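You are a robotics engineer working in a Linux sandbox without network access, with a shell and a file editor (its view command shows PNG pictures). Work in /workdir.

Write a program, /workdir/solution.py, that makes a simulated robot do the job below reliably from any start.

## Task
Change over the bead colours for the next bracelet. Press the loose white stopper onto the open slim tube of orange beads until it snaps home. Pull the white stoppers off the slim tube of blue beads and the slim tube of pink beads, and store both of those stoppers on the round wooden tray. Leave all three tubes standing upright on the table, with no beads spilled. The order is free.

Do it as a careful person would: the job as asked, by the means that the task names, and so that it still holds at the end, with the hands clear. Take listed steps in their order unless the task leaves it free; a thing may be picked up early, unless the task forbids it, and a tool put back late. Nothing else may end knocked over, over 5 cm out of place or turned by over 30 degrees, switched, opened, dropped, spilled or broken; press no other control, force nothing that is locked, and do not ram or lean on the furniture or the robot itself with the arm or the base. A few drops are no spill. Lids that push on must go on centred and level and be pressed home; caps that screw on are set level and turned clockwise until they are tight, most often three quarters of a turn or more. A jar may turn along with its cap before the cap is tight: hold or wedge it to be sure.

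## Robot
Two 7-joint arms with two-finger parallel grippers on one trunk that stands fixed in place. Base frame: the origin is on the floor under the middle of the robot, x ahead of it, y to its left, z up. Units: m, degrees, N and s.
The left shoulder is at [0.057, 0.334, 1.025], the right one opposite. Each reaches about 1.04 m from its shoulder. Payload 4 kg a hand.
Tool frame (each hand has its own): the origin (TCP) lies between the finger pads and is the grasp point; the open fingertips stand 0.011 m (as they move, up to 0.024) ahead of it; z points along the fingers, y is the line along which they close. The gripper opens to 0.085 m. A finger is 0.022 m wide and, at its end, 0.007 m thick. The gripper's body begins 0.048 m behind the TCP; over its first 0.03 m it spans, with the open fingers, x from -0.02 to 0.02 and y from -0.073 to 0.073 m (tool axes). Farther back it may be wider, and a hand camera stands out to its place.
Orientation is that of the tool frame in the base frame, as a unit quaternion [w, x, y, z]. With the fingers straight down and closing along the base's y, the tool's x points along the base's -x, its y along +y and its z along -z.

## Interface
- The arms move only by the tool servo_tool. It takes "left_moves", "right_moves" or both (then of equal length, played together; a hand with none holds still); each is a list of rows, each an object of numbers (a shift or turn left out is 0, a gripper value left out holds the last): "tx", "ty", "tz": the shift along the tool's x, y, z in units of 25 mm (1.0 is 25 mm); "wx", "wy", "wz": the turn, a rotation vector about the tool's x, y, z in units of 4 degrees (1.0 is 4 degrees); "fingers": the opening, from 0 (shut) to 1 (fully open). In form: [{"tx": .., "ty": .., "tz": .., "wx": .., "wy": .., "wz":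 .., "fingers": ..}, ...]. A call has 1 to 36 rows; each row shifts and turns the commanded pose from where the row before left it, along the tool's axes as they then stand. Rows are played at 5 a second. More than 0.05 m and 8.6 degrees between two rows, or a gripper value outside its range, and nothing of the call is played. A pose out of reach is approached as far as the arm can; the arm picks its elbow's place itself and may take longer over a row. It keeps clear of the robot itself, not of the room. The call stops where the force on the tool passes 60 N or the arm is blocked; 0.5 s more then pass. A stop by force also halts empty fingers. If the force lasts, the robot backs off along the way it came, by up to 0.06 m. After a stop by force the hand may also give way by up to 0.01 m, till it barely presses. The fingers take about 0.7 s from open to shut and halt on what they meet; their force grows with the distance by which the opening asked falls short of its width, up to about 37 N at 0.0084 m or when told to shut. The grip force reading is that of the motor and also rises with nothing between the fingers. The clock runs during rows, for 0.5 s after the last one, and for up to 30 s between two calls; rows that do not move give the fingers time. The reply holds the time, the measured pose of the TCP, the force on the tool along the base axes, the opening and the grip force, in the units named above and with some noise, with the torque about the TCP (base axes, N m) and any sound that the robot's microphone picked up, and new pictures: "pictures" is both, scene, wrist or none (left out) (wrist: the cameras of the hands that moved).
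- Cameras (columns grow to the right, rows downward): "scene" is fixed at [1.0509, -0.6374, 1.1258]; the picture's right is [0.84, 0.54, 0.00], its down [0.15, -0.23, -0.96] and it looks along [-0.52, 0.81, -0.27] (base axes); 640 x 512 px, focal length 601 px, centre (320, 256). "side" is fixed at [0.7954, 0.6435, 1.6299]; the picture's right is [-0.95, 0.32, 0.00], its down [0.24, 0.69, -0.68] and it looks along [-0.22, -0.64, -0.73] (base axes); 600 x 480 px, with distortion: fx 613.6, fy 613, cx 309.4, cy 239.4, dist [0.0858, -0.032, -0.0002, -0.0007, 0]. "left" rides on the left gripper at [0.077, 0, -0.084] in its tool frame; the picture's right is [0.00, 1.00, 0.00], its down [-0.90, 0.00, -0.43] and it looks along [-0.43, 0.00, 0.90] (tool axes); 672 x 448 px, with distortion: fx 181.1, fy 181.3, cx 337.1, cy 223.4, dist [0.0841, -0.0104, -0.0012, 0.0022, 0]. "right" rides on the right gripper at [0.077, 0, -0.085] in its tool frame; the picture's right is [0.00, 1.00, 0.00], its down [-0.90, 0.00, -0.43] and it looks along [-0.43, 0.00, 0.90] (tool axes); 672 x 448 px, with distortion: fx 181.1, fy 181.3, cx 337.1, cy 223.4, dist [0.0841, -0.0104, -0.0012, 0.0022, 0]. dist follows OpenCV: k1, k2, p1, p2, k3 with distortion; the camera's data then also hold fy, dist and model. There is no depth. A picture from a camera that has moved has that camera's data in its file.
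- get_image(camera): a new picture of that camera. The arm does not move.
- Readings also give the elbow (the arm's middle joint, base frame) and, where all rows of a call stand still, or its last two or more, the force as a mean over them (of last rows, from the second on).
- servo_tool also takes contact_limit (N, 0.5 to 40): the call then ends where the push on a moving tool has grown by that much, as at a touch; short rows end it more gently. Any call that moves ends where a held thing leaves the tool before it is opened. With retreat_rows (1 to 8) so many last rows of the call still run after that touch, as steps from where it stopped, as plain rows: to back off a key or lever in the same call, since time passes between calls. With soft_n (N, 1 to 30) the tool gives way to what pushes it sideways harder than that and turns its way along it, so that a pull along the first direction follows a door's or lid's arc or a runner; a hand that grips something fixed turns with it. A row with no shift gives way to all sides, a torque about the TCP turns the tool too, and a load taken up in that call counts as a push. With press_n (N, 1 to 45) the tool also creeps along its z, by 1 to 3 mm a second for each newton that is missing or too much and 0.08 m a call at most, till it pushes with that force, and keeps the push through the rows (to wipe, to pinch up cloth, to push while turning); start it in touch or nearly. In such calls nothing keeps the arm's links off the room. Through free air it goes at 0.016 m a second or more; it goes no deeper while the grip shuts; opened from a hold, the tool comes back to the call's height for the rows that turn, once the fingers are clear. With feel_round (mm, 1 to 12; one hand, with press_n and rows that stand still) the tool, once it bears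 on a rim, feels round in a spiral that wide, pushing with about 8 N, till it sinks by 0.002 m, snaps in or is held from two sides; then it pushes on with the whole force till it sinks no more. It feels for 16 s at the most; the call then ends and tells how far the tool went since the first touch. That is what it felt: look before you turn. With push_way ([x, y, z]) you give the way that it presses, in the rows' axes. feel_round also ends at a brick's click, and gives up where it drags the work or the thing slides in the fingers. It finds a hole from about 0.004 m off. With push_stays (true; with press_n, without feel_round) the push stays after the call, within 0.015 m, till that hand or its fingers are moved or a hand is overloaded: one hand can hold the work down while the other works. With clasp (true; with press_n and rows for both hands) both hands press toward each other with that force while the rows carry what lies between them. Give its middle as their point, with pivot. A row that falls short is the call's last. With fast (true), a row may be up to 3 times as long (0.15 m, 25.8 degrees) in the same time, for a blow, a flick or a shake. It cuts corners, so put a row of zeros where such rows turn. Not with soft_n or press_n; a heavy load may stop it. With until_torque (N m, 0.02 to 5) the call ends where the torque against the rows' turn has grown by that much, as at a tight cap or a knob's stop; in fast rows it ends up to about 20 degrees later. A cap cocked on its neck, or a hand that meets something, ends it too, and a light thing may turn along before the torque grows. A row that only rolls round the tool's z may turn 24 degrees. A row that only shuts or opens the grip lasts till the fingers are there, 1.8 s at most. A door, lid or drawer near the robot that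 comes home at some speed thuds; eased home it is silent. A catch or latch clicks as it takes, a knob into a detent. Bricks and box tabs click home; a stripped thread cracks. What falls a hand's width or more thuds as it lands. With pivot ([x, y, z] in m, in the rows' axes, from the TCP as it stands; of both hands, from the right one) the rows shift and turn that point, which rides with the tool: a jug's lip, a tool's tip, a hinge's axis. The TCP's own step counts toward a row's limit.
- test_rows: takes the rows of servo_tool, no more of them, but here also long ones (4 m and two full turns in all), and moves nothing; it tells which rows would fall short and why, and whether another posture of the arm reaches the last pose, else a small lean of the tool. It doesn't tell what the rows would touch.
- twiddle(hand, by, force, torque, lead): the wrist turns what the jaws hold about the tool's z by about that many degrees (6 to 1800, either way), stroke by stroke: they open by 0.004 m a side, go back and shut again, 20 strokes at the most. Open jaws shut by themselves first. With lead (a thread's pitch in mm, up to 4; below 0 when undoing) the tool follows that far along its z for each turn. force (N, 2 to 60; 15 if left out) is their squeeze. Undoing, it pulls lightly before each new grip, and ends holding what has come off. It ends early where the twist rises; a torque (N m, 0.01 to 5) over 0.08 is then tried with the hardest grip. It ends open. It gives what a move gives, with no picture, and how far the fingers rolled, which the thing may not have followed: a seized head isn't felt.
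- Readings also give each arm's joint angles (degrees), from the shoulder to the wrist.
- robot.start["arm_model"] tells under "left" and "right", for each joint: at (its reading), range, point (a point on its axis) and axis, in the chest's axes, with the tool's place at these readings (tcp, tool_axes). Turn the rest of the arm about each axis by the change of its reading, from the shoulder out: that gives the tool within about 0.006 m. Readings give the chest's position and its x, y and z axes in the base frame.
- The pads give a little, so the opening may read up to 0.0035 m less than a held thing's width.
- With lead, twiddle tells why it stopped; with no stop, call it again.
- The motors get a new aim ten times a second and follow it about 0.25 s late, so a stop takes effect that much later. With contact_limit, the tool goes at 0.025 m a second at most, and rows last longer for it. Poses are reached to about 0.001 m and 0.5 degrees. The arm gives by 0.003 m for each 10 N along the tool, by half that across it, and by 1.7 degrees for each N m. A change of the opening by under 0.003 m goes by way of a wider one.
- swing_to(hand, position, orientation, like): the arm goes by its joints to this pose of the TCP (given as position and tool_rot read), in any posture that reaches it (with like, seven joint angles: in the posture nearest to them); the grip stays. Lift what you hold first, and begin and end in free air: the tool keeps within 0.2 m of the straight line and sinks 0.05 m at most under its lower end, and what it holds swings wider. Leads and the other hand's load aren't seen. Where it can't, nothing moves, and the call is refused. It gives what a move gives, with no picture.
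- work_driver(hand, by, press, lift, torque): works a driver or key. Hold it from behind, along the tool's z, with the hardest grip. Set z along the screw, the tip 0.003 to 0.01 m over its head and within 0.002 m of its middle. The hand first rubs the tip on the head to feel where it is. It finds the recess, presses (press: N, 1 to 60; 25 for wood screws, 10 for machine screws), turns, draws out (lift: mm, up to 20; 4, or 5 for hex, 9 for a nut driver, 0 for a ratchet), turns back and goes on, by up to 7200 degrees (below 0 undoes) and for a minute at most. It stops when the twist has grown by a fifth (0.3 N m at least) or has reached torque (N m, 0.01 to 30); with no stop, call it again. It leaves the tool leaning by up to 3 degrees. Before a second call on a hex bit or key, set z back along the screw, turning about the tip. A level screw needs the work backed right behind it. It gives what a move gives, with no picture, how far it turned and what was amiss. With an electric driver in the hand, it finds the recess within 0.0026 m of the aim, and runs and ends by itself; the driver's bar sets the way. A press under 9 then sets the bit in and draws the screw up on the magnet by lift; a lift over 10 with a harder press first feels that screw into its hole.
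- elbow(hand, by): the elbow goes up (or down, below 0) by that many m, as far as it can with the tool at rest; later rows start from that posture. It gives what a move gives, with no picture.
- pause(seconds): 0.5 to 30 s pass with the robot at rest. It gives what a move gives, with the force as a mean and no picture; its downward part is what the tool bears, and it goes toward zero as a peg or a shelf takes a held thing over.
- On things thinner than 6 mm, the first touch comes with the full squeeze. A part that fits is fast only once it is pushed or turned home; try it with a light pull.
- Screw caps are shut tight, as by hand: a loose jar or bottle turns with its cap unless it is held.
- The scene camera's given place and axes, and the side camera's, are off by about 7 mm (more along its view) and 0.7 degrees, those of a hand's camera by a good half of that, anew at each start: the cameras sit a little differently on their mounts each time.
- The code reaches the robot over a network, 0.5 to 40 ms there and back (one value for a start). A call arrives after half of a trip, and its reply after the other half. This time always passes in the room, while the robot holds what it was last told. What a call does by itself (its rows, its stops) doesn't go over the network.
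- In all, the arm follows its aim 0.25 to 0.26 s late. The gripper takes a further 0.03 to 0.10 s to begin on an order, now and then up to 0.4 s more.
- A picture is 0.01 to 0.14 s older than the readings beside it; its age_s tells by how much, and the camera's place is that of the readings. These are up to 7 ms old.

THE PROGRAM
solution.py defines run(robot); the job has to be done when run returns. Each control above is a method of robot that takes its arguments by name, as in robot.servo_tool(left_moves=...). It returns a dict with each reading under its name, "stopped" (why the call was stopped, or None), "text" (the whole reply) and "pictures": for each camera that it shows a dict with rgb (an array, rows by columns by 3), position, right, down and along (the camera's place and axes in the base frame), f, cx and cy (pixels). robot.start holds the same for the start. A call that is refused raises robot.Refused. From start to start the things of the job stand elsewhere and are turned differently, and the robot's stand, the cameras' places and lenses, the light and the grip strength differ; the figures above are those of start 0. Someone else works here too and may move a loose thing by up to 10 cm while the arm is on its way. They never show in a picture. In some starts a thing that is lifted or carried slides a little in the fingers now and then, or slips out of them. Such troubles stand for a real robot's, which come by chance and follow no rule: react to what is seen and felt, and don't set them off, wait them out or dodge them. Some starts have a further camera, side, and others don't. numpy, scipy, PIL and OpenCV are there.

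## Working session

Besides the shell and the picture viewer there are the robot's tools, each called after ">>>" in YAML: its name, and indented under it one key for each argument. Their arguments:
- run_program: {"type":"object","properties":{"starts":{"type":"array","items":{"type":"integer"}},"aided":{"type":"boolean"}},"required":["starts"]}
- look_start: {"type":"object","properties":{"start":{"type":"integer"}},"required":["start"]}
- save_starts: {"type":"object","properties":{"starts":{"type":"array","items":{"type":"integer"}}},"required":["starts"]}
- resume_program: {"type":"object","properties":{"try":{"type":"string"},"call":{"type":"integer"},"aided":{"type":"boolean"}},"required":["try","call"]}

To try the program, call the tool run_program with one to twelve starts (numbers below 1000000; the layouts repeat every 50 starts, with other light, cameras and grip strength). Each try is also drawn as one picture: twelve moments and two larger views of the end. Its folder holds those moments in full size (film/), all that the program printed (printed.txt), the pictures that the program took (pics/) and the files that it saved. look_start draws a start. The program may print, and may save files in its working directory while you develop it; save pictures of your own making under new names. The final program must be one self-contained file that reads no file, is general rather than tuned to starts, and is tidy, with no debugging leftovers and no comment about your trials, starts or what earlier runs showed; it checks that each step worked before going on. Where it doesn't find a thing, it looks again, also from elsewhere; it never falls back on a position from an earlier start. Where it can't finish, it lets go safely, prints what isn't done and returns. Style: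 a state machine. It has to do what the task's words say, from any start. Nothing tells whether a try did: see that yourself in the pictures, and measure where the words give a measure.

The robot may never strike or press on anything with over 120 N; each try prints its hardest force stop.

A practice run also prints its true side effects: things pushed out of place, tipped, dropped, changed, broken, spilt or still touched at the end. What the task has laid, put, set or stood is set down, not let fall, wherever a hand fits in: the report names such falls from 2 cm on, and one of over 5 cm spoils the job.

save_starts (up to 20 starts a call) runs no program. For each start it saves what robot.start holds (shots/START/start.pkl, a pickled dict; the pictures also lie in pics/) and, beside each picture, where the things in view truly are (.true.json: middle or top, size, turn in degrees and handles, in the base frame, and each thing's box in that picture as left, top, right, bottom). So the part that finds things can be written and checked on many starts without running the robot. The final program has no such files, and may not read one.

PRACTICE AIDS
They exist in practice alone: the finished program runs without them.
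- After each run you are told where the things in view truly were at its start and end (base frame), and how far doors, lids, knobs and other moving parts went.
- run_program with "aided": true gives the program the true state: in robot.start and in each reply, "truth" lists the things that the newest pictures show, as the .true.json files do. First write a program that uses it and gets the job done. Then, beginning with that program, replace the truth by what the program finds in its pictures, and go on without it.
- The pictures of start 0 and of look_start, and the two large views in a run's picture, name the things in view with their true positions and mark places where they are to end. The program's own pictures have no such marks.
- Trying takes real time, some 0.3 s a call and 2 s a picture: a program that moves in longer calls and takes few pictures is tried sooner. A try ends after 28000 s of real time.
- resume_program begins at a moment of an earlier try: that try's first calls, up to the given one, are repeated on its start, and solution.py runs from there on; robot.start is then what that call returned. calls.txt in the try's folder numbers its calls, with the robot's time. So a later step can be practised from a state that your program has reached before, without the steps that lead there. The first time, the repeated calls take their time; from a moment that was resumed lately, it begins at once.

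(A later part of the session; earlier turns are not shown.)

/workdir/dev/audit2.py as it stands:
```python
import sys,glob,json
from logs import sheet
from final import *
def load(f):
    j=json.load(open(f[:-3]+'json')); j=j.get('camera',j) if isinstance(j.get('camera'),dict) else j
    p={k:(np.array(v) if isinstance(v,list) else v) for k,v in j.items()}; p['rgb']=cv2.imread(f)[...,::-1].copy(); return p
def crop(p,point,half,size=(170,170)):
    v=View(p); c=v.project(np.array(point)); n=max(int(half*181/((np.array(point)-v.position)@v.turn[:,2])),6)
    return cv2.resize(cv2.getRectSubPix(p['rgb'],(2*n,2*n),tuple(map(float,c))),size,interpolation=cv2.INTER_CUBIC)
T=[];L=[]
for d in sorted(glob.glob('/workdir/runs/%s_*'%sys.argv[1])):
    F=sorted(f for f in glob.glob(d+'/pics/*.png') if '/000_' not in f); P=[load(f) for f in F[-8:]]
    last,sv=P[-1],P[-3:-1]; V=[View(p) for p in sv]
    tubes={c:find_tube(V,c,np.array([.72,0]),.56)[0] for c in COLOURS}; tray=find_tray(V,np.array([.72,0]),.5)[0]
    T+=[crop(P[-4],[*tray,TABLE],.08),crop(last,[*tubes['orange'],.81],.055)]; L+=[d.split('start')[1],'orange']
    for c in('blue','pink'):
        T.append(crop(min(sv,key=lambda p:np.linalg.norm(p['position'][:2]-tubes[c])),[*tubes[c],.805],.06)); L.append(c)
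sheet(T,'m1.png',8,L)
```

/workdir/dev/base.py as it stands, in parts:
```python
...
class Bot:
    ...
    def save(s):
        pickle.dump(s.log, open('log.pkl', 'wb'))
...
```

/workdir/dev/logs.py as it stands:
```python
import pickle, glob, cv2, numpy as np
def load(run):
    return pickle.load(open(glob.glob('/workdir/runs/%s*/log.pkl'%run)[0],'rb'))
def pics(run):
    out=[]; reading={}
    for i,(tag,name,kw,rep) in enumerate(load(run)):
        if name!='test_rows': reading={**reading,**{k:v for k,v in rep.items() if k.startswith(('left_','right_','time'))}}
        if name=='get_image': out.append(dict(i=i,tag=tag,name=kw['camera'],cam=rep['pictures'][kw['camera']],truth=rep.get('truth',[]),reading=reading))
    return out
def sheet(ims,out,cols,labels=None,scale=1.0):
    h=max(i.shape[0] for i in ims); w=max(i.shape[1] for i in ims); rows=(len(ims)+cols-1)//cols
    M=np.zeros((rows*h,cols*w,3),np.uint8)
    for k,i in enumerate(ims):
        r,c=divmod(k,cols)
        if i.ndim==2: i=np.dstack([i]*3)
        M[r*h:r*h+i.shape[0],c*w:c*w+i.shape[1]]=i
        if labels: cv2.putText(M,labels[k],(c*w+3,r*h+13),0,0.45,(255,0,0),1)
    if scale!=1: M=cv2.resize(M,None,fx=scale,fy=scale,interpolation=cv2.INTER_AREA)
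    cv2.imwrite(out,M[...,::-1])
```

View /workdir/dev/m1.png

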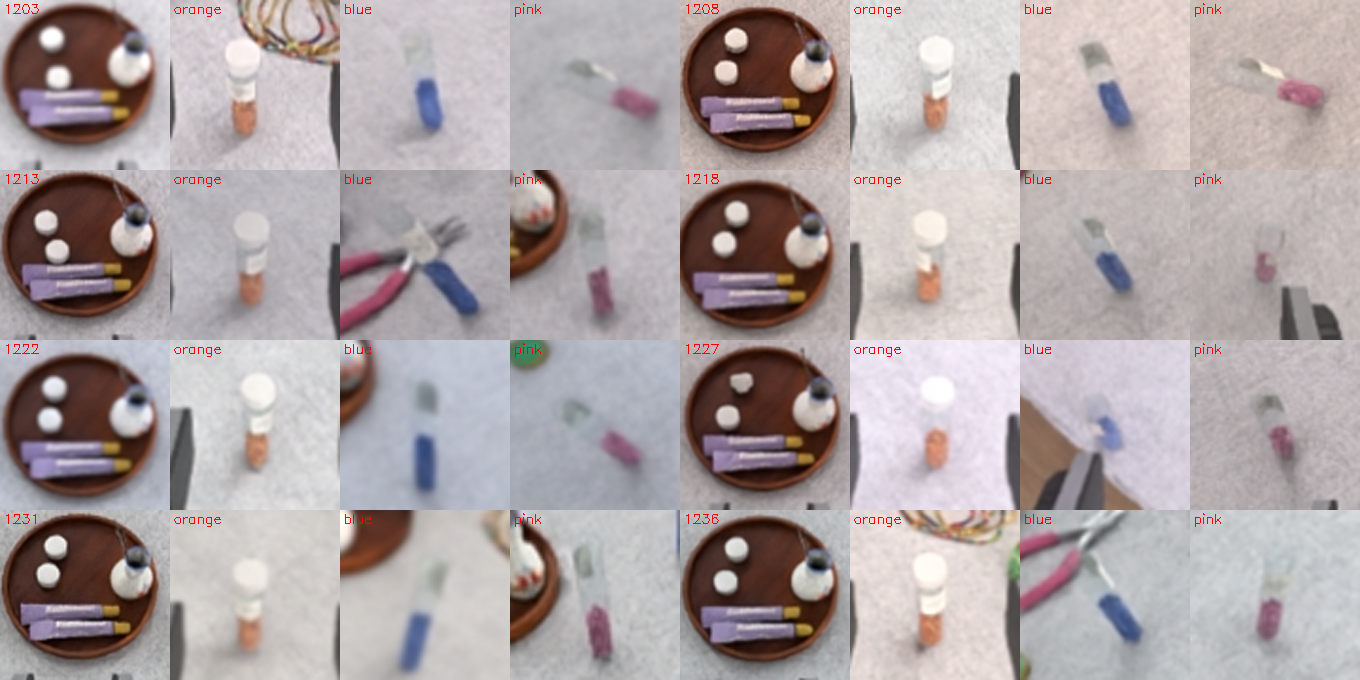

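View /workdir/runs/030_start1203/film.png

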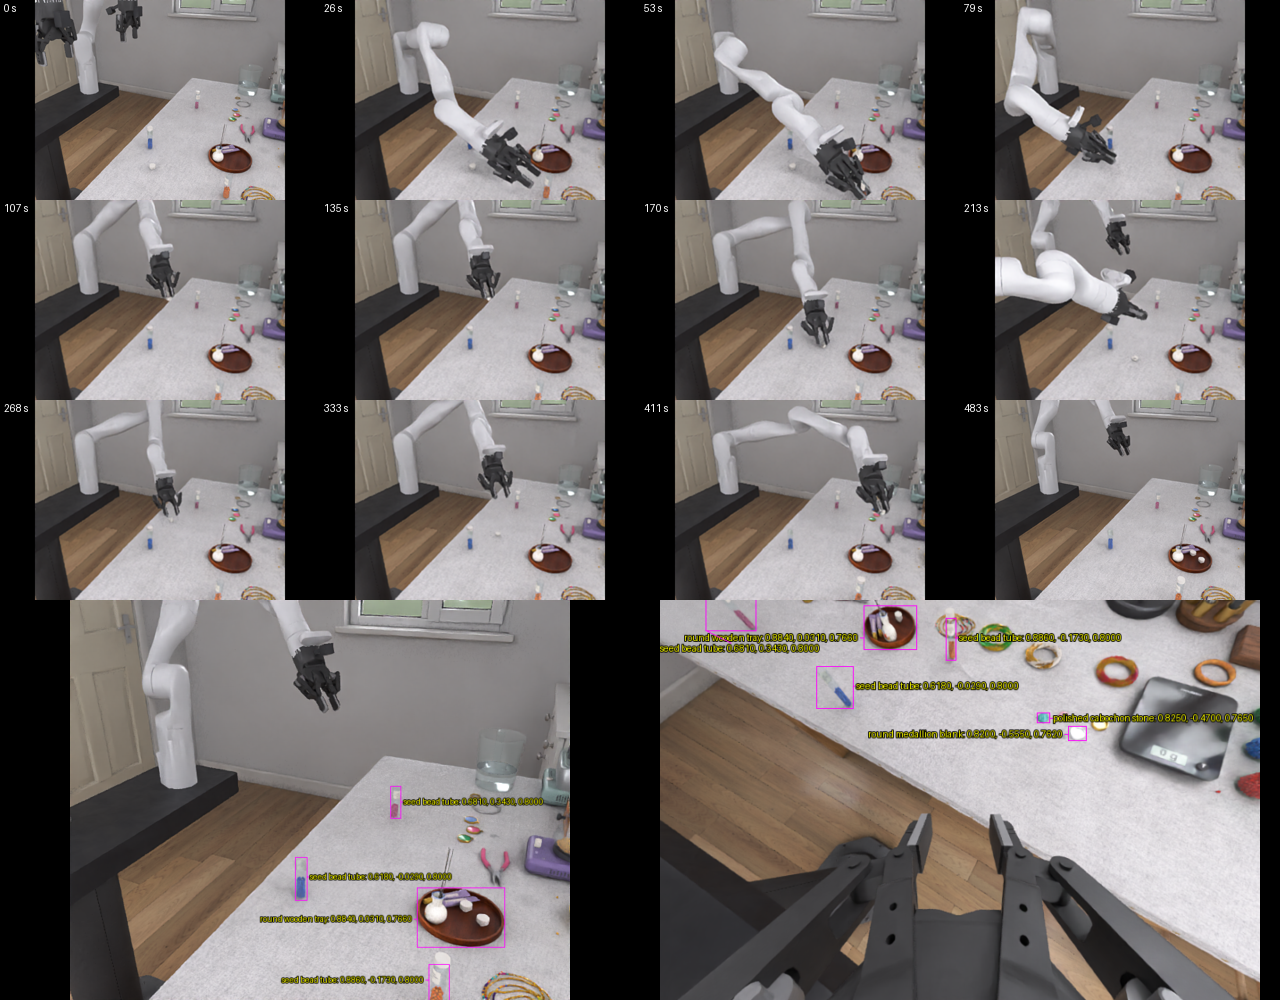

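>>> run_program:
  starts: [40,41,42,43,44,45,46,47,48,49]

```text
start 40: the program ran to its end; ended at 252 s after 190 calls; force stops 0; side effects: none; picture: runs/031_start40/film.png
truly, at the start (base frame, m): seed bead tube middle [0.83, -0.335, 0.8], turned -25.0 degrees; seed bead tube middle [0.791, 0.268, 0.8], turned -104.0 degrees; round wooden tray middle [0.884, 0.081, 0.766], turned -150.0 degrees; seed bead tube middle [0.727, 0.413, 0.8], turned -180.0 degrees; bead tube stopper middle [0.727, 0.413, 0.842], turned -180.0 degrees; bead tube stopper middle [0.791, 0.268, 0.842], turned -104.0 degrees
truly, at the end (base frame, m): seed bead tube middle [0.795, -0.315, 0.8], turned -26.0 degrees; seed bead tube middle [0.791, 0.269, 0.8], turned -103.0 degrees; round wooden tray middle [0.884, 0.081, 0.766], turned -150.0 degrees; seed bead tube middle [0.728, 0.414, 0.8], turned 180.0 degrees; bead tube stopper middle [0.795, -0.315, 0.842], turned -53.0 degrees; round medallion blank middle [0.82, -0.505, 0.762], turned -90.0 degrees; polished cabochon stone middle [0.825, -0.42, 0.765], turned -90.0 degrees; polished cabochon stone middle [0.85, -0.46, 0.765], turned -90.0 degrees
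truly, parts that move: tool drawer slides from 0 (shut) to 320 (open) mm: 0 at the start, 0 to 0 on the way, 0 at the end; packing drawer slides from 0 (shut) to 320 (open) mm: 0 at the start, 0 to 0 on the way, 0 at the end; kitchen scale tare button slides from 0 (shut) to 2 (open) mm: -0 at the start, -0 to -0 on the way, -0 at the end; round nose pliers handle turns from 0 (shut) to 13 (open) degrees: -0 at the start, -0 to -0 on the way, -0 at the end; spinner switch turns from -20 (shut) to 20 (open) degrees: -20 at the start, -20 to -20 on the way, -20 at the end
HOLD: stopped in row 14 (left hand): the held thing left the tool; the commanded pose is now the measured one
WITHDRAW: stopped in row 6 (left hand): the held thing left the tool; the commanded pose is now the measured one
The job is done.

start 41: the program ran to its end; ended at 170 s after 124 calls; force stops 0; side effects: none; picture: runs/031_start41/film.png
truly, at the start (base frame, m): seed bead tube middle [0.632, -0.304, 0.8], turned -135.0 degrees; seed bead tube middle [0.624, 0.196, 0.8], turned -3.0 degrees; round wooden tray middle [0.834, 0.081, 0.766], turned -150.0 degrees; seed bead tube middle [0.592, 0.374, 0.8], turned 60.0 degrees; bead tube stopper middle [0.624, 0.196, 0.842], turned -3.0 degrees; bead tube stopper middle [0.592, 0.374, 0.842], turned 60.0 degrees; bead tube stopper middle [0.62, -0.07, 0.767], turned -90.0 degrees; long beading needle middle [0.801, 0.064, 0.826], turned -153.0 degrees; long beading needle middle [0.802, 0.063, 0.827], turned -152.0 degrees; long beading needle middle [0.805, 0.062, 0.827], turned -153.0 degrees; glue tube cap middle [0.778, 0.091, 0.77], turned -48.0 degrees; small glue tube middle [0.807, 0.116, 0.771], turned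 -48.0 degrees; glue tube cap middle [0.795, 0.085, 0.77], turned -48.0 degrees; small flowered vase middle [0.799, 0.053, 0.789], turned -150.0 degrees; resin pendant middle [0.803, 0.356, 0.763], turned -60.0 degrees; polished cabochon stone middle [0.775, -0.42, 0.765], turned -90.0 degrees
truly, at the end (base frame, m): seed bead tube middle [0.632, -0.305, 0.8], turned -133.0 degrees; seed bead tube middle [0.624, 0.197, 0.8], turned -1.0 degrees; round wooden tray middle [0.834, 0.081, 0.766], turned -150.0 degrees; seed bead tube middle [0.592, 0.375, 0.8], turned 61.0 degrees; bead tube stopper middle [0.632, -0.305, 0.842], turned -100.0 degrees; round medallion blank middle [0.77, -0.505, 0.762], turned -90.0 degrees; polished cabochon stone middle [0.775, -0.42, 0.765], turned -90.0 degrees; polished cabochon stone middle [0.8, -0.46, 0.765], turned -90.0 degrees; resin pendant middle [0.803, 0.449, 0.763], turned -110.0 degrees; resin pendant middle [0.803, 0.356, 0.763], turned -60.0 degrees; resin pendant middle [0.815, 0.402, 0.763], turned -85.0 degrees; brass ring middle [0.79, 0.595, 0.762], turned -90.0 degrees; round medallion blank middle [0.815, -0.54, 0.762], turned -90.0 degrees; silver bangle middle [0.825, 0.535, 0.763], turned -90.0 degrees
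truly, parts that move: kitchen scale tare button slides from 0 (shut) to 2 (open) mm: -0 at the start, -0 to -0 on the way, -0 at the end; packing drawer slides from 0 (shut) to 320 (open) mm: 0 at the start, 0 to 0 on the way, 0 at the end; round nose pliers handle turns from 0 (shut) to 13 (open) degrees: -0 at the start, -0 to -0 on the way, -0 at the end
The job is done.

start 42: the program ran to its end; ended at 149 s after 116 calls; force stops 0; side effects: none; picture: runs/031_start42/film.png
truly, at the start (base frame, m): seed bead tube middle [0.645, -0.196, 0.8], turned -140.0 degrees; seed bead tube middle [0.718, 0.217, 0.8], turned 129.0 degrees; round wooden tray middle [0.884, 0.031, 0.766], turned -150.0 degrees; seed bead tube middle [0.724, 0.047, 0.8], turned -43.0 degrees; bead tube stopper middle [0.718, 0.217, 0.842], turned 129.0 degrees; bead tube stopper middle [0.724, 0.047, 0.842], turned -43.0 degrees; bead tube stopper middle [0.67, -0.12, 0.767], turned -90.0 degrees
truly, at the end (base frame, m): seed bead tube middle [0.645, -0.196, 0.8], turned -139.0 degrees; seed bead tube middle [0.719, 0.218, 0.8], turned 130.0 degrees; round wooden tray middle [0.884, 0.031, 0.766], turned -150.0 degrees; seed bead tube middle [0.726, 0.047, 0.8], turned -43.0 degrees; bead tube stopper middle [0.645, -0.196, 0.842], turned -103.0 degrees; polished cabochon stone middle [0.825, -0.47, 0.765], turned -90.0 degrees; round medallion blank middle [0.82, -0.555, 0.762], turned -90.0 degrees
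truly, parts that move: tool drawer slides from 0 (shut) to 320 (open) mm: 0 at the start, 0 to 0 on the way, 0 at the end; round nose pliers handle turns from 0 (shut) to 13 (open) degrees: -0 at the start, -0 to -0 on the way, -0 at the end
The job is done.

start 43: the program ran to its end; ended at 154 s after 118 calls; force stops 0; side effects: none; picture: runs/031_start43/film.png
truly, at the start (base frame, m): seed bead tube middle [0.608, -0.248, 0.8], turned -65.0 degrees; seed bead tube middle [0.698, -0.184, 0.8], turned -37.0 degrees; round wooden tray middle [0.784, 0.031, 0.766], turned -150.0 degrees; seed bead tube middle [0.441, 0.187, 0.8], turned 28.0 degrees; bead tube stopper middle [0.441, 0.187, 0.842], turned 28.0 degrees; bead tube stopper middle [0.57, -0.12, 0.767], turned -90.0 degrees; long beading needle middle [0.751, 0.014, 0.826], turned -153.0 degrees; long beading needle middle [0.752, 0.014, 0.826], turned -153.0 degrees; long beading needle middle [0.752, 0.013, 0.827], turned -152.0 degrees; bead tube stopper middle [0.698, -0.184, 0.842], turned -37.0 degrees; long beading needle middle [0.755, 0.012, 0.827], turned -153.0 degrees; glue tube cap middle [0.728, 0.041, 0.77], turned -48.0 degrees; glue tube cap middle [0.745, 0.035, 0.77], turned -48.0 degrees; small flowered vase middle [0.749, 0.003, 0.789], turned -150.0 degrees; small glue tube middle [0.757, 0.066, 0.771], turned -48.0 degrees; small glue tube middle [0.773, 0.06, 0.769], turned -48.0 degrees
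truly, at the end (base frame, m): seed bead tube middle [0.607, -0.248, 0.8], turned -65.0 degrees; seed bead tube middle [0.698, -0.183, 0.8], turned -36.0 degrees; round wooden tray middle [0.784, 0.031, 0.766], turned -150.0 degrees; seed bead tube middle [0.439, 0.188, 0.8], turned 28.0 degrees; bead tube stopper middle [0.607, -0.248, 0.842], turned -100.0 degrees; polished cabochon stone middle [0.725, -0.47, 0.765], turned -90.0 degrees; round medallion blank middle [0.72, -0.555, 0.762], turned -90.0 degrees; polished cabochon stone middle [0.75, -0.51, 0.765], turned -90.0 degrees; resin pendant middle [0.753, 0.399, 0.763], turned -110.0 degrees; brass ring middle [0.74, 0.545, 0.762], turned -90.0 degrees; silver bangle middle [0.775, 0.485, 0.763], turned -90.0 degrees; resin pendant middle [0.765, 0.352, 0.763], turned -85.0 degrees; resin pendant middle [0.753, 0.306, 0.763], turned -60.0 degrees; round medallion blank middle [0.765, -0.59, 0.762], turned -90.0 degrees; measuring jug middle [0.775, 0.655, 0.832], turned 95.0 degrees
truly, parts that move: round nose pliers handle turns from 0 (shut) to 13 (open) degrees: -0 at the start, -0 to -0 on the way, -0 at the end
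The job is done.

start 44: the program ran to its end; ended at 186 s after 140 calls; force stops 0; side effects: none; picture: runs/031_start44/film.png
truly, at the start (base frame, m): seed bead tube middle [0.563, -0.132, 0.8], turned -136.0 degrees; seed bead tube middle [0.596, -0.197, 0.8], turned 63.0 degrees; round wooden tray middle [0.834, 0.031, 0.766], turned -150.0 degrees; seed bead tube middle [0.602, 0.182, 0.8], turned -90.0 degrees; bead tube stopper middle [0.596, -0.197, 0.842], turned 63.0 degrees; bead tube stopper middle [0.602, 0.182, 0.842], turned -90.0 degrees; bead tube stopper middle [0.62, -0.12, 0.767], turned -90.0 degrees; polished cabochon stone middle [0.775, -0.47, 0.765], turned -90.0 degrees; long beading needle middle [0.801, 0.014, 0.826], turned -153.0 degrees; long beading needle middle [0.802, 0.014, 0.826], turned -153.0 degrees; long beading needle middle [0.802, 0.013, 0.827], turned -152.0 degrees
truly, at the end (base frame, m): seed bead tube middle [0.544, -0.116, 0.8], turned -136.0 degrees; seed bead tube middle [0.596, -0.196, 0.8], turned 65.0 degrees; round wooden tray middle [0.834, 0.031, 0.766], turned -150.0 degrees; seed bead tube middle [0.601, 0.184, 0.8], turned -92.0 degrees; bead tube stopper middle [0.544, -0.116, 0.842], turned -80.0 degrees; polished cabochon stone middle [0.775, -0.47, 0.765], turned -90.0 degrees; round medallion blank middle [0.77, -0.555, 0.762], turned -90.0 degrees; polished cabochon stone middle [0.8, -0.51, 0.765], turned -90.0 degrees; brass ring middle [0.79, 0.545, 0.762], turned -90.0 degrees; resin pendant middle [0.803, 0.399, 0.763], turned -110.0 degrees; resin pendant middle [0.815, 0.352, 0.763], turned -85.0 degrees; silver bangle middle [0.825, 0.485, 0.763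], turned -90.0 degrees; resin pendant middle [0.803, 0.306, 0.763], turned -60.0 degrees; round medallion blank middle [0.815, -0.59, 0.762], turned -90.0 degrees; measuring jug middle [0.825, 0.655, 0.832], turned 95.0 degrees
truly, parts that move: tool drawer slides from 0 (shut) to 320 (open) mm: 0 at the start, 0 to 0 on the way, 0 at the end; round nose pliers handle turns from 0 (shut) to 13 (open) degrees: -0 at the start, -0 to -0 on the way, -0 at the end
The job is done.

start 45: the program ran to its end; ended at 165 s after 124 calls; force stops 0; side effects: none; picture: runs/031_start45/film.png
truly, at the start (base frame, m): seed bead tube middle [0.757, -0.326, 0.8], turned 167.0 degrees; seed bead tube middle [0.678, -0.144, 0.8], turned -105.0 degrees; round wooden tray middle [0.834, 0.031, 0.766], turned -150.0 degrees; seed bead tube middle [0.716, 0.089, 0.8], turned 3.0 degrees; bead tube stopper middle [0.716, 0.089, 0.842], turned 3.0 degrees
truly, at the end (base frame, m): seed bead tube middle [0.757, -0.327, 0.8], turned 167.0 degrees; seed bead tube middle [0.678, -0.143, 0.8], turned -104.0 degrees; round wooden tray middle [0.834, 0.031, 0.766], turned -150.0 degrees; seed bead tube middle [0.717, 0.089, 0.8], turned 3.0 degrees; bead tube stopper middle [0.757, -0.327, 0.842], turned -90.0 degrees; polished cabochon stone middle [0.775, -0.47, 0.765], turned -90.0 degrees; round medallion blank middle [0.77, -0.555, 0.762], turned -90.0 degrees; brass ring middle [0.79, 0.545, 0.762], turned -90.0 degrees; resin pendant middle [0.803, 0.399, 0.763], turned -110.0 degrees; polished cabochon stone middle [0.8, -0.51, 0.765], turned -90.0 degrees; resin pendant middle [0.815, 0.352, 0.763], turned -85.0 degrees; silver bangle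 middle [0.825, 0.485, 0.763], turned -90.0 degrees; resin pendant middle [0.803, 0.306, 0.763], turned -60.0 degrees; round medallion blank middle [0.815, -0.59, 0.762], turned -90.0 degrees; measuring jug middle [0.825, 0.655, 0.832], turned 95.0 degrees
truly, parts that move: tool drawer slides from 0 (shut) to 320 (open) mm: 0 at the start, 0 to 0 on the way, 0 at the end; round nose pliers handle turns from 0 (shut) to 13 (open) degrees: -0 at the start, -0 to -0 on the way, -0 at the end; spinner switch turns from -20 (shut) to 20 (open) degrees: -20 at the start, -20 to -20 on the way, -20 at the end
The job is done.

start 46: the program ran to its end; ended at 167 s after 124 calls; force stops 0; side effects: none; picture: runs/031_start46/film.png
truly, at the start (base frame, m): seed bead tube middle [0.641, -0.217, 0.8], turned 131.0 degrees; seed bead tube middle [0.496, 0.268, 0.8], turned 15.0 degrees; round wooden tray middle [0.784, 0.081, 0.766], turned -150.0 degrees; seed bead tube middle [0.707, 0.423, 0.8], turned 130.0 degrees; bead tube stopper middle [0.496, 0.268, 0.842], turned 15.0 degrees; bead tube stopper middle [0.707, 0.423, 0.842], turned 130.0 degrees; bead tube stopper middle [0.57, -0.07, 0.767], turned -90.0 degrees; resin pendant middle [0.753, 0.356, 0.763], turned -60.0 degrees; long beading needle middle [0.751, 0.064, 0.826], turned -153.0 degrees; long beading needle middle [0.752, 0.064, 0.826], turned -153.0 degrees; long beading needle middle [0.752, 0.063, 0.827], turned -152.0 degrees; glue tube cap middle [0.728, 0.091, 0.77], turned -48.0 degrees; resin pendant middle [0.765, 0.402, 0.763], turned -85.0 degrees; long beading needle middle [0.755, 0.062, 0.827], turned -153.0 degrees; small glue tube middle [0.757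, 0.116, 0.771], turned -48.0 degrees; resin pendant middle [0.753, 0.449, 0.763], turned -110.0 degrees
truly, at the end (base frame, m): seed bead tube middle [0.642, -0.218, 0.8], turned 132.0 degrees; seed bead tube middle [0.497, 0.269, 0.8], turned 15.0 degrees; round wooden tray middle [0.784, 0.081, 0.766], turned -150.0 degrees; seed bead tube middle [0.707, 0.424, 0.8], turned 129.0 degrees; bead tube stopper middle [0.642, -0.218, 0.842], turned -100.0 degrees; polished cabochon stone middle [0.725, -0.42, 0.765], turned -90.0 degrees; round medallion blank middle [0.72, -0.505, 0.762], turned -90.0 degrees; polished cabochon stone middle [0.75, -0.46, 0.765], turned -90.0 degrees; resin pendant middle [0.753, 0.449, 0.763], turned -110.0 degrees; resin pendant middle [0.753, 0.356, 0.763], turned -60.0 degrees; resin pendant middle [0.765, 0.402, 0.763], turned -85.0 degrees; brass ring middle [0.74, 0.595, 0.762], turned -90.0 degrees; round medallion blank middle [0.765, -0.54, 0.762], turned -90.0 degrees; silver bangle middle [0.775, 0.535, 0.763], turned -90.0 degrees; measuring jug middle [0.775, 0.705, 0.832], turned 95.0 degrees; kitchen scale tare button middle [0.729, -0.725, 0.779], slid to -0.0 (shut 0.0, open 0.002)
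truly, parts that move: round nose pliers handle turns from 0 (shut) to 13 (open) degrees: -0 at the start, -0 to -0 on the way, -0 at the end; spinner switch turns from -20 (shut) to 20 (open) degrees: -20 at the start, -20 to -20 on the way, -20 at the end; curing lamp start button slides from 0 (shut) to 2 (open) mm: -0 at the start, -0 to -0 on the way, -0 at the end; spinner turntable turns from 0 (shut) to 360 (open) degrees: 0 at the start, 0 to 0 on the way, 0 at the end; kitchen scale tare button slides from 0 (shut) to 2 (open) mm: -0 at the start, -0 to -0 on the way, -0 at the end
The job is done.

start 47: the program ran to its end; ended at 162 s after 117 calls; force stops 0; side effects: none; picture: runs/031_start47/film.png
truly, at the start (base frame, m): seed bead tube middle [0.635, 0.0, 0.8], turned 64.0 degrees; seed bead tube middle [0.511, -0.011, 0.8], turned 149.0 degrees; round wooden tray middle [0.784, -0.019, 0.766], turned -150.0 degrees; seed bead tube middle [0.732, 0.218, 0.8], turned 26.0 degrees; bead tube stopper middle [0.511, -0.011, 0.842], turned 149.0 degrees; bead tube stopper middle [0.57, -0.17, 0.767], turned -90.0 degrees; long beading needle middle [0.751, -0.036, 0.826], turned -153.0 degrees; long beading needle middle [0.752, -0.037, 0.827], turned -152.0 degrees; long beading needle middle [0.752, -0.036, 0.826], turned -153.0 degrees; long beading needle middle [0.755, -0.038, 0.827], turned -153.0 degrees; small flowered vase middle [0.749, -0.047, 0.789], turned -150.0 degrees; bead tube stopper middle [0.732, 0.218, 0.842], turned 26.0 degrees; glue tube cap middle [0.728, -0.009, 0.77], turned -48.0 degrees; glue tube cap middle [0.745, -0.015, 0.77], turned -48.0 degrees; small glue tube middle [0.757,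 0.016, 0.771], turned -48.0 degrees; small glue tube middle [0.773, 0.01, 0.769], turned -48.0 degrees
truly, at the end (base frame, m): seed bead tube middle [0.634, 0.0, 0.8], turned 63.0 degrees; seed bead tube middle [0.51, -0.01, 0.8], turned 148.0 degrees; round wooden tray middle [0.784, -0.019, 0.766], turned -150.0 degrees; seed bead tube middle [0.733, 0.219, 0.8], turned 26.0 degrees; polished cabochon stone middle [0.725, -0.52, 0.765], turned -90.0 degrees; brass ring middle [0.74, 0.495, 0.762], turned -90.0 degrees; round medallion blank middle [0.72, -0.605, 0.762], turned -90.0 degrees; resin pendant middle [0.753, 0.349, 0.763], turned -110.0 degrees; polished cabochon stone middle [0.75, -0.56, 0.765], turned -90.0 degrees; measuring jug middle [0.775, 0.605, 0.832], turned 95.0 degrees; silver bangle middle [0.775, 0.435, 0.763], turned -90.0 degrees; resin pendant middle [0.765, 0.302, 0.763], turned -85.0 degrees; resin pendant middle [0.753, 0.256, 0.763], turned -60.0 degrees; round medallion blank middle [0.765, -0.64, 0.762], turned -90.0 degrees
truly, parts that move: round nose pliers handle turns from 0 (shut) to 13 (open) degrees: -0 at the start, -0 to -0 on the way, -0 at the end; spinner switch turns from -20 (shut) to 20 (open) degrees: -20 at the start, -20 to -20 on the way, -20 at the end
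The job is done.

start 48: the program ran to its end; ended at 286 s after 198 calls; force stops 0; side effects: none; picture: runs/031_start48/film.png
truly, at the start (base frame, m): seed bead tube middle [0.694, 0.134, 0.8], turned -39.0 degrees; seed bead tube middle [0.636, -0.061, 0.8], turned 3.0 degrees; round wooden tray middle [0.884, 0.081, 0.766], turned -150.0 degrees; seed bead tube middle [0.858, 0.267, 0.8], turned 150.0 degrees; bead tube stopper middle [0.636, -0.061, 0.842], turned 3.0 degrees; bead tube stopper middle [0.67, -0.07, 0.767], turned -90.0 degrees
truly, at the end (base frame, m): seed bead tube middle [0.675, 0.146, 0.8], turned -44.0 degrees; seed bead tube middle [0.615, -0.049, 0.8], turned 3.0 degrees; round wooden tray middle [0.884, 0.081, 0.766], turned -150.0 degrees; seed bead tube middle [0.859, 0.267, 0.8], turned 151.0 degrees; bead tube stopper middle [0.675, 0.146, 0.842], turned 132.0 degrees; round medallion blank middle [0.82, -0.505, 0.762], turned -90.0 degrees; polished cabochon stone middle [0.825, -0.42, 0.765], turned -90.0 degrees; polished cabochon stone middle [0.85, -0.46, 0.765], turned -90.0 degrees
truly, parts that move: tool drawer slides from 0 (shut) to 320 (open) mm: 0 at the start, 0 to 0 on the way, 0 at the end; round nose pliers handle turns from 0 (shut) to 13 (open) degrees: -0 at the start, -0 to -0 on the way, -0 at the end; spinner switch turns from -20 (shut) to 20 (open) degrees: -20 at the start, -20 to -20 on the way, -20 at the end
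STORE: the pink tube may have been moved
The job is done.

start 49: the program ran to its end; ended at 234 s after 174 calls; force stops 0; side effects: none; picture: runs/031_start49/film.png
truly, at the start (base frame, m): seed bead tube middle [0.584, -0.034, 0.8], turned 92.0 degrees; seed bead tube middle [0.64, -0.083, 0.8], turned 171.0 degrees; round wooden tray middle [0.834, 0.031, 0.766], turned -150.0 degrees; seed bead tube middle [0.541, -0.036, 0.8], turned -79.0 degrees; bead tube stopper middle [0.541, -0.036, 0.842], turned -79.0 degrees; bead tube stopper middle [0.64, -0.083, 0.842], turned 171.0 degrees; bead tube stopper middle [0.62, -0.12, 0.767], turned -90.0 degrees
truly, at the end (base frame, m): seed bead tube middle [0.585, -0.034, 0.8], turned 90.0 degrees; seed bead tube middle [0.641, -0.082, 0.8], turned 170.0 degrees; round wooden tray middle [0.834, 0.031, 0.766], turned -150.0 degrees; seed bead tube middle [0.519, 0.001, 0.8], turned -78.0 degrees; polished cabochon stone middle [0.775, -0.47, 0.765], turned -90.0 degrees; round medallion blank middle [0.77, -0.555, 0.762], turned -90.0 degrees; resin pendant middle [0.803, 0.399, 0.763], turned -110.0 degrees; brass ring middle [0.79, 0.545, 0.762], turned -90.0 degrees; polished cabochon stone middle [0.8, -0.51, 0.765], turned -90.0 degrees; resin pendant middle [0.815, 0.352, 0.763], turned -85.0 degrees; silver bangle middle [0.825, 0.485, 0.763], turned -90.0 degrees; resin pendant middle [0.803, 0.306, 0.763], turned -60.0 degrees; round medallion blank middle [0.815, -0.59, 0.762], turned -90.0 degrees; measuring jug middle [0.825, 0.655, 0.832], turned 95.0 degrees
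truly, parts that move: tool drawer slides from 0 (shut) to 320 (open) mm: 0 at the start, 0 to 0 on the way, 0 at the end; round nose pliers handle turns from 0 (shut) to 13 (open) degrees: -0 at the start, -0 to -0 on the way, -0 at the end
INSPECT: the way down is not clear
The job is done.
```

```bash
cd /workdir/dev; export OMP_NUM_THREADS=1; cmp ../solution.py final.py && echo same; python audit2.py 031; for s in 40 48 49; do echo == $s; cat ../runs/031_start$s/printed.txt; done; ls ../runs/031_start40 ../runs/031_start40/film; sed -n 1,12p ../runs/031_start40/calls.txt | cut -c1-220; grep -n -i "left the tool\|snap\|thud" ../runs/031_start4*/calls.txt | cut -c1-260 | head -40
```

```text
same
== 40
HOLD: stopped in row 14 (left hand): the held thing left the tool; the commanded pose is now the measured one
WITHDRAW: stopped in row 6 (left hand): the held thing left the tool; the commanded pose is now the measured one
The job is done.
== 48
STORE: the pink tube may have been moved
The job is done.
== 49
INSPECT: the way down is not clear
The job is done.
../runs/031_start40:
calls.txt
film
film.png
pics
printed.txt
solution.py

../runs/031_start40/film:
00_0s.png
01_27s.png
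02_44s.png
03_55s.png
04_73s.png
05_94s.png
06_113s.png
07_136s.png
08_161s.png
09_182s.png
10_214s.png
11_252s.png
1 10.9 s swing_to
2 19.8 s swing_to
3 19.8 s test_rows
4 20.7 s servo_tool
5 20.8 s get_image
6 21.0 s get_image
7 21.9 s test_rows
8 22.8 s servo_tool
9 22.8 s get_image
10 22.9 s get_image
11 26.6 s test_rows
12 29.2 s servo_tool
```

View /workdir/dev/m1.png

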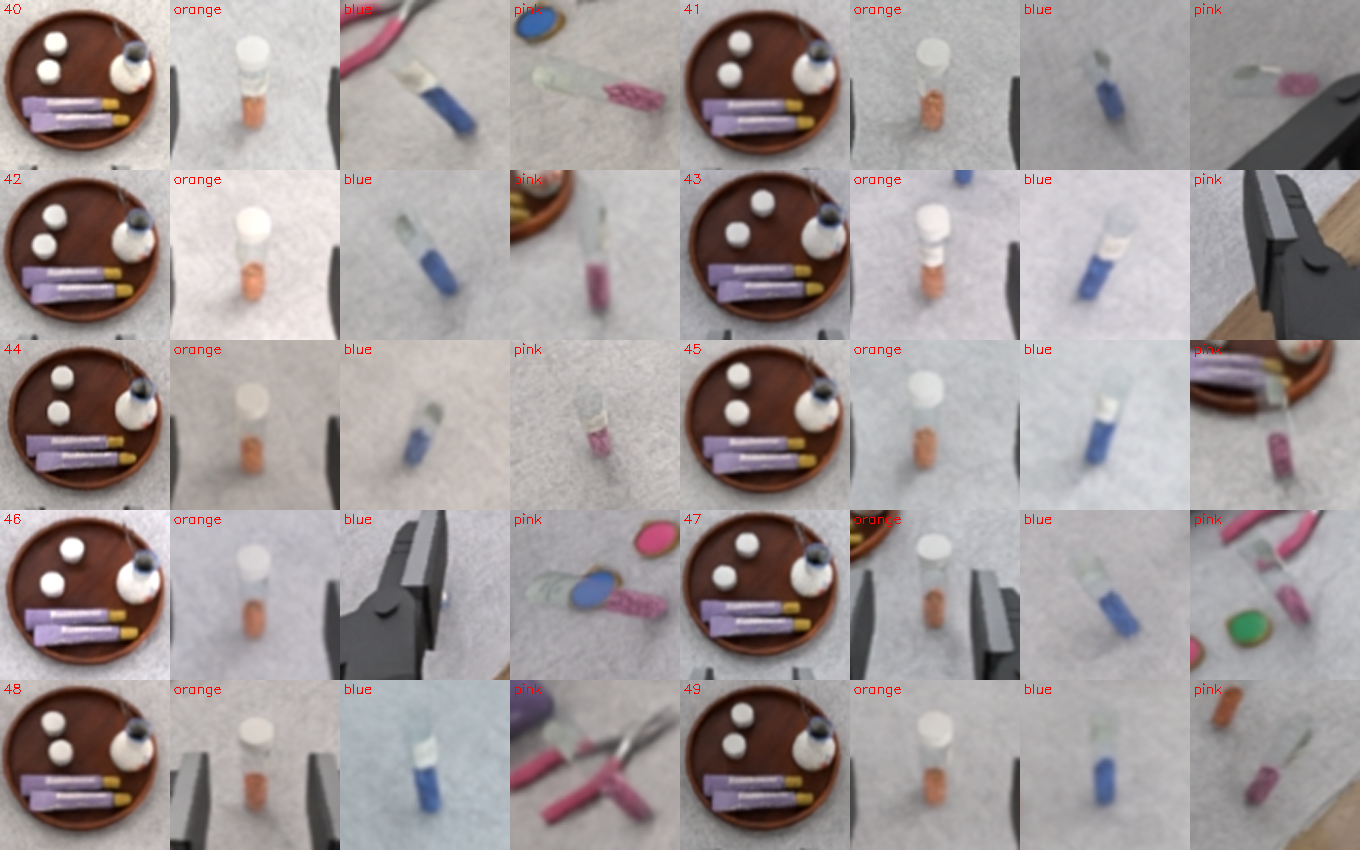

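View /workdir/runs/031_start40/film.png

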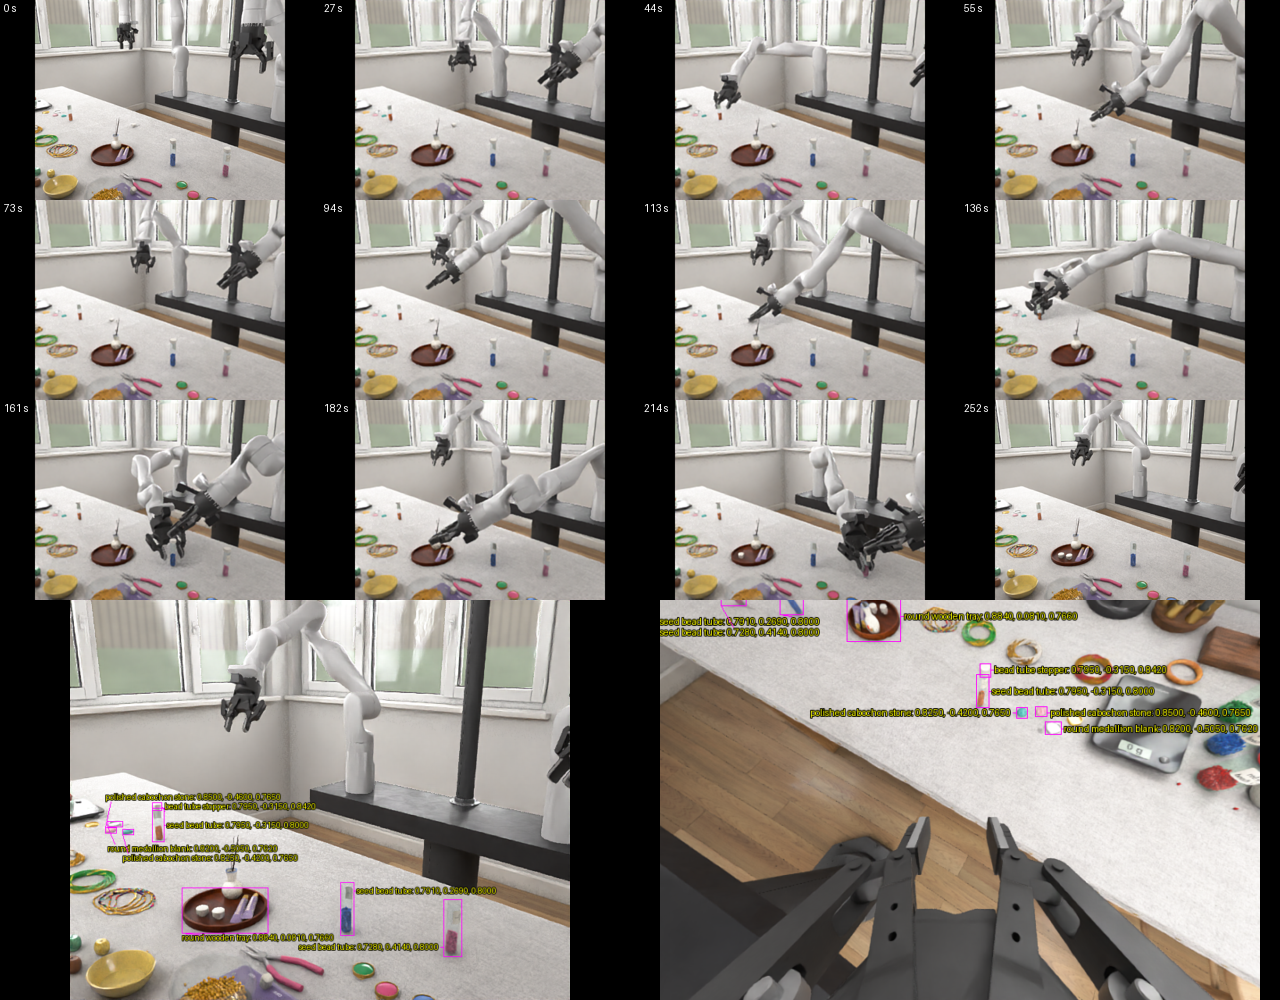

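View /workdir/runs/031_start48/film.png

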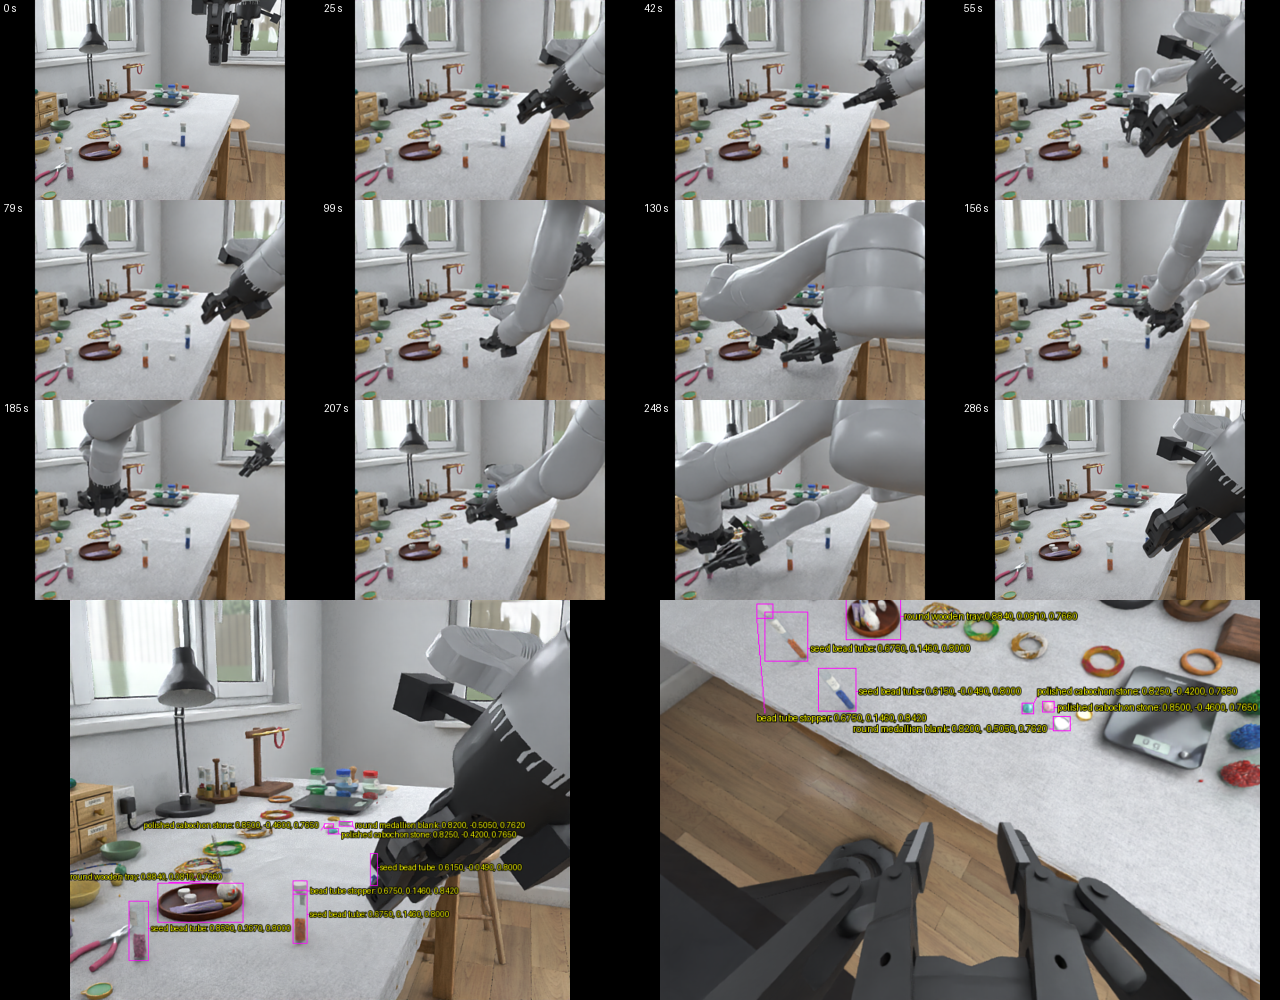

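View /workdir/runs/031_start49/film.png

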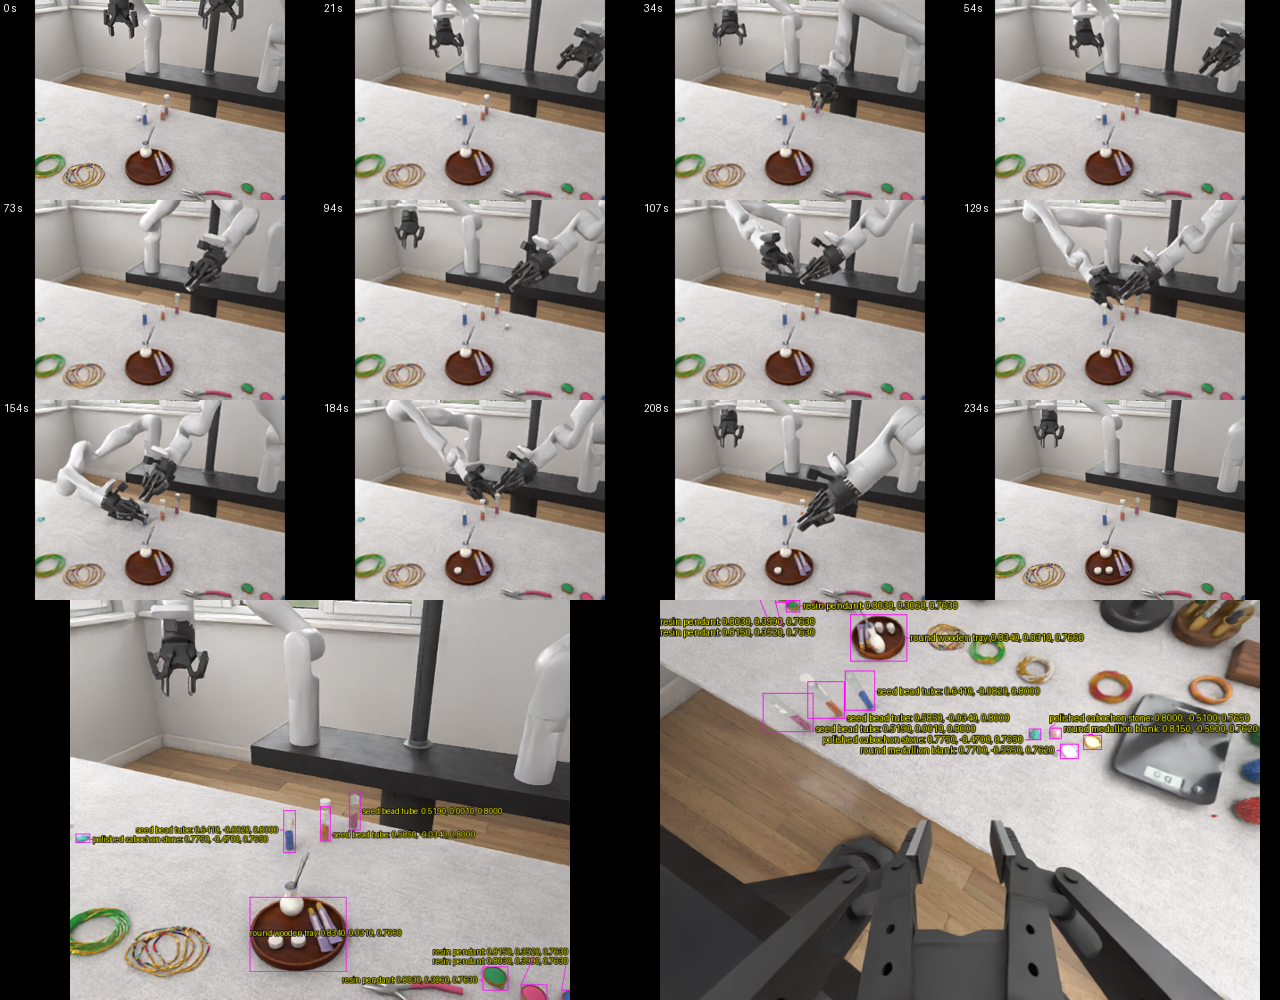

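```bash
cd /workdir/dev; python - <<'E'
from PIL import Image
ims=[Image.open(f'/workdir/runs/031_start{s}/film.png').crop((0,600,1280,1000)) for s in (43,46,47)]
out=Image.new('RGB',(1280,1200))
for i,im in enumerate(ims): out.paste(im,(0,400*i))
out.save('ends_031.png')
E
cd /workdir; cmp solution.py runs/031_start40/solution.py && echo "solution.py is the one that was tried"; python -m pyflakes solution.py; grep -n -i "truth\|pickle\|open(" solution.py
```

```text
solution.py is the one that was tried
python3.13: No module named pyflakes
```

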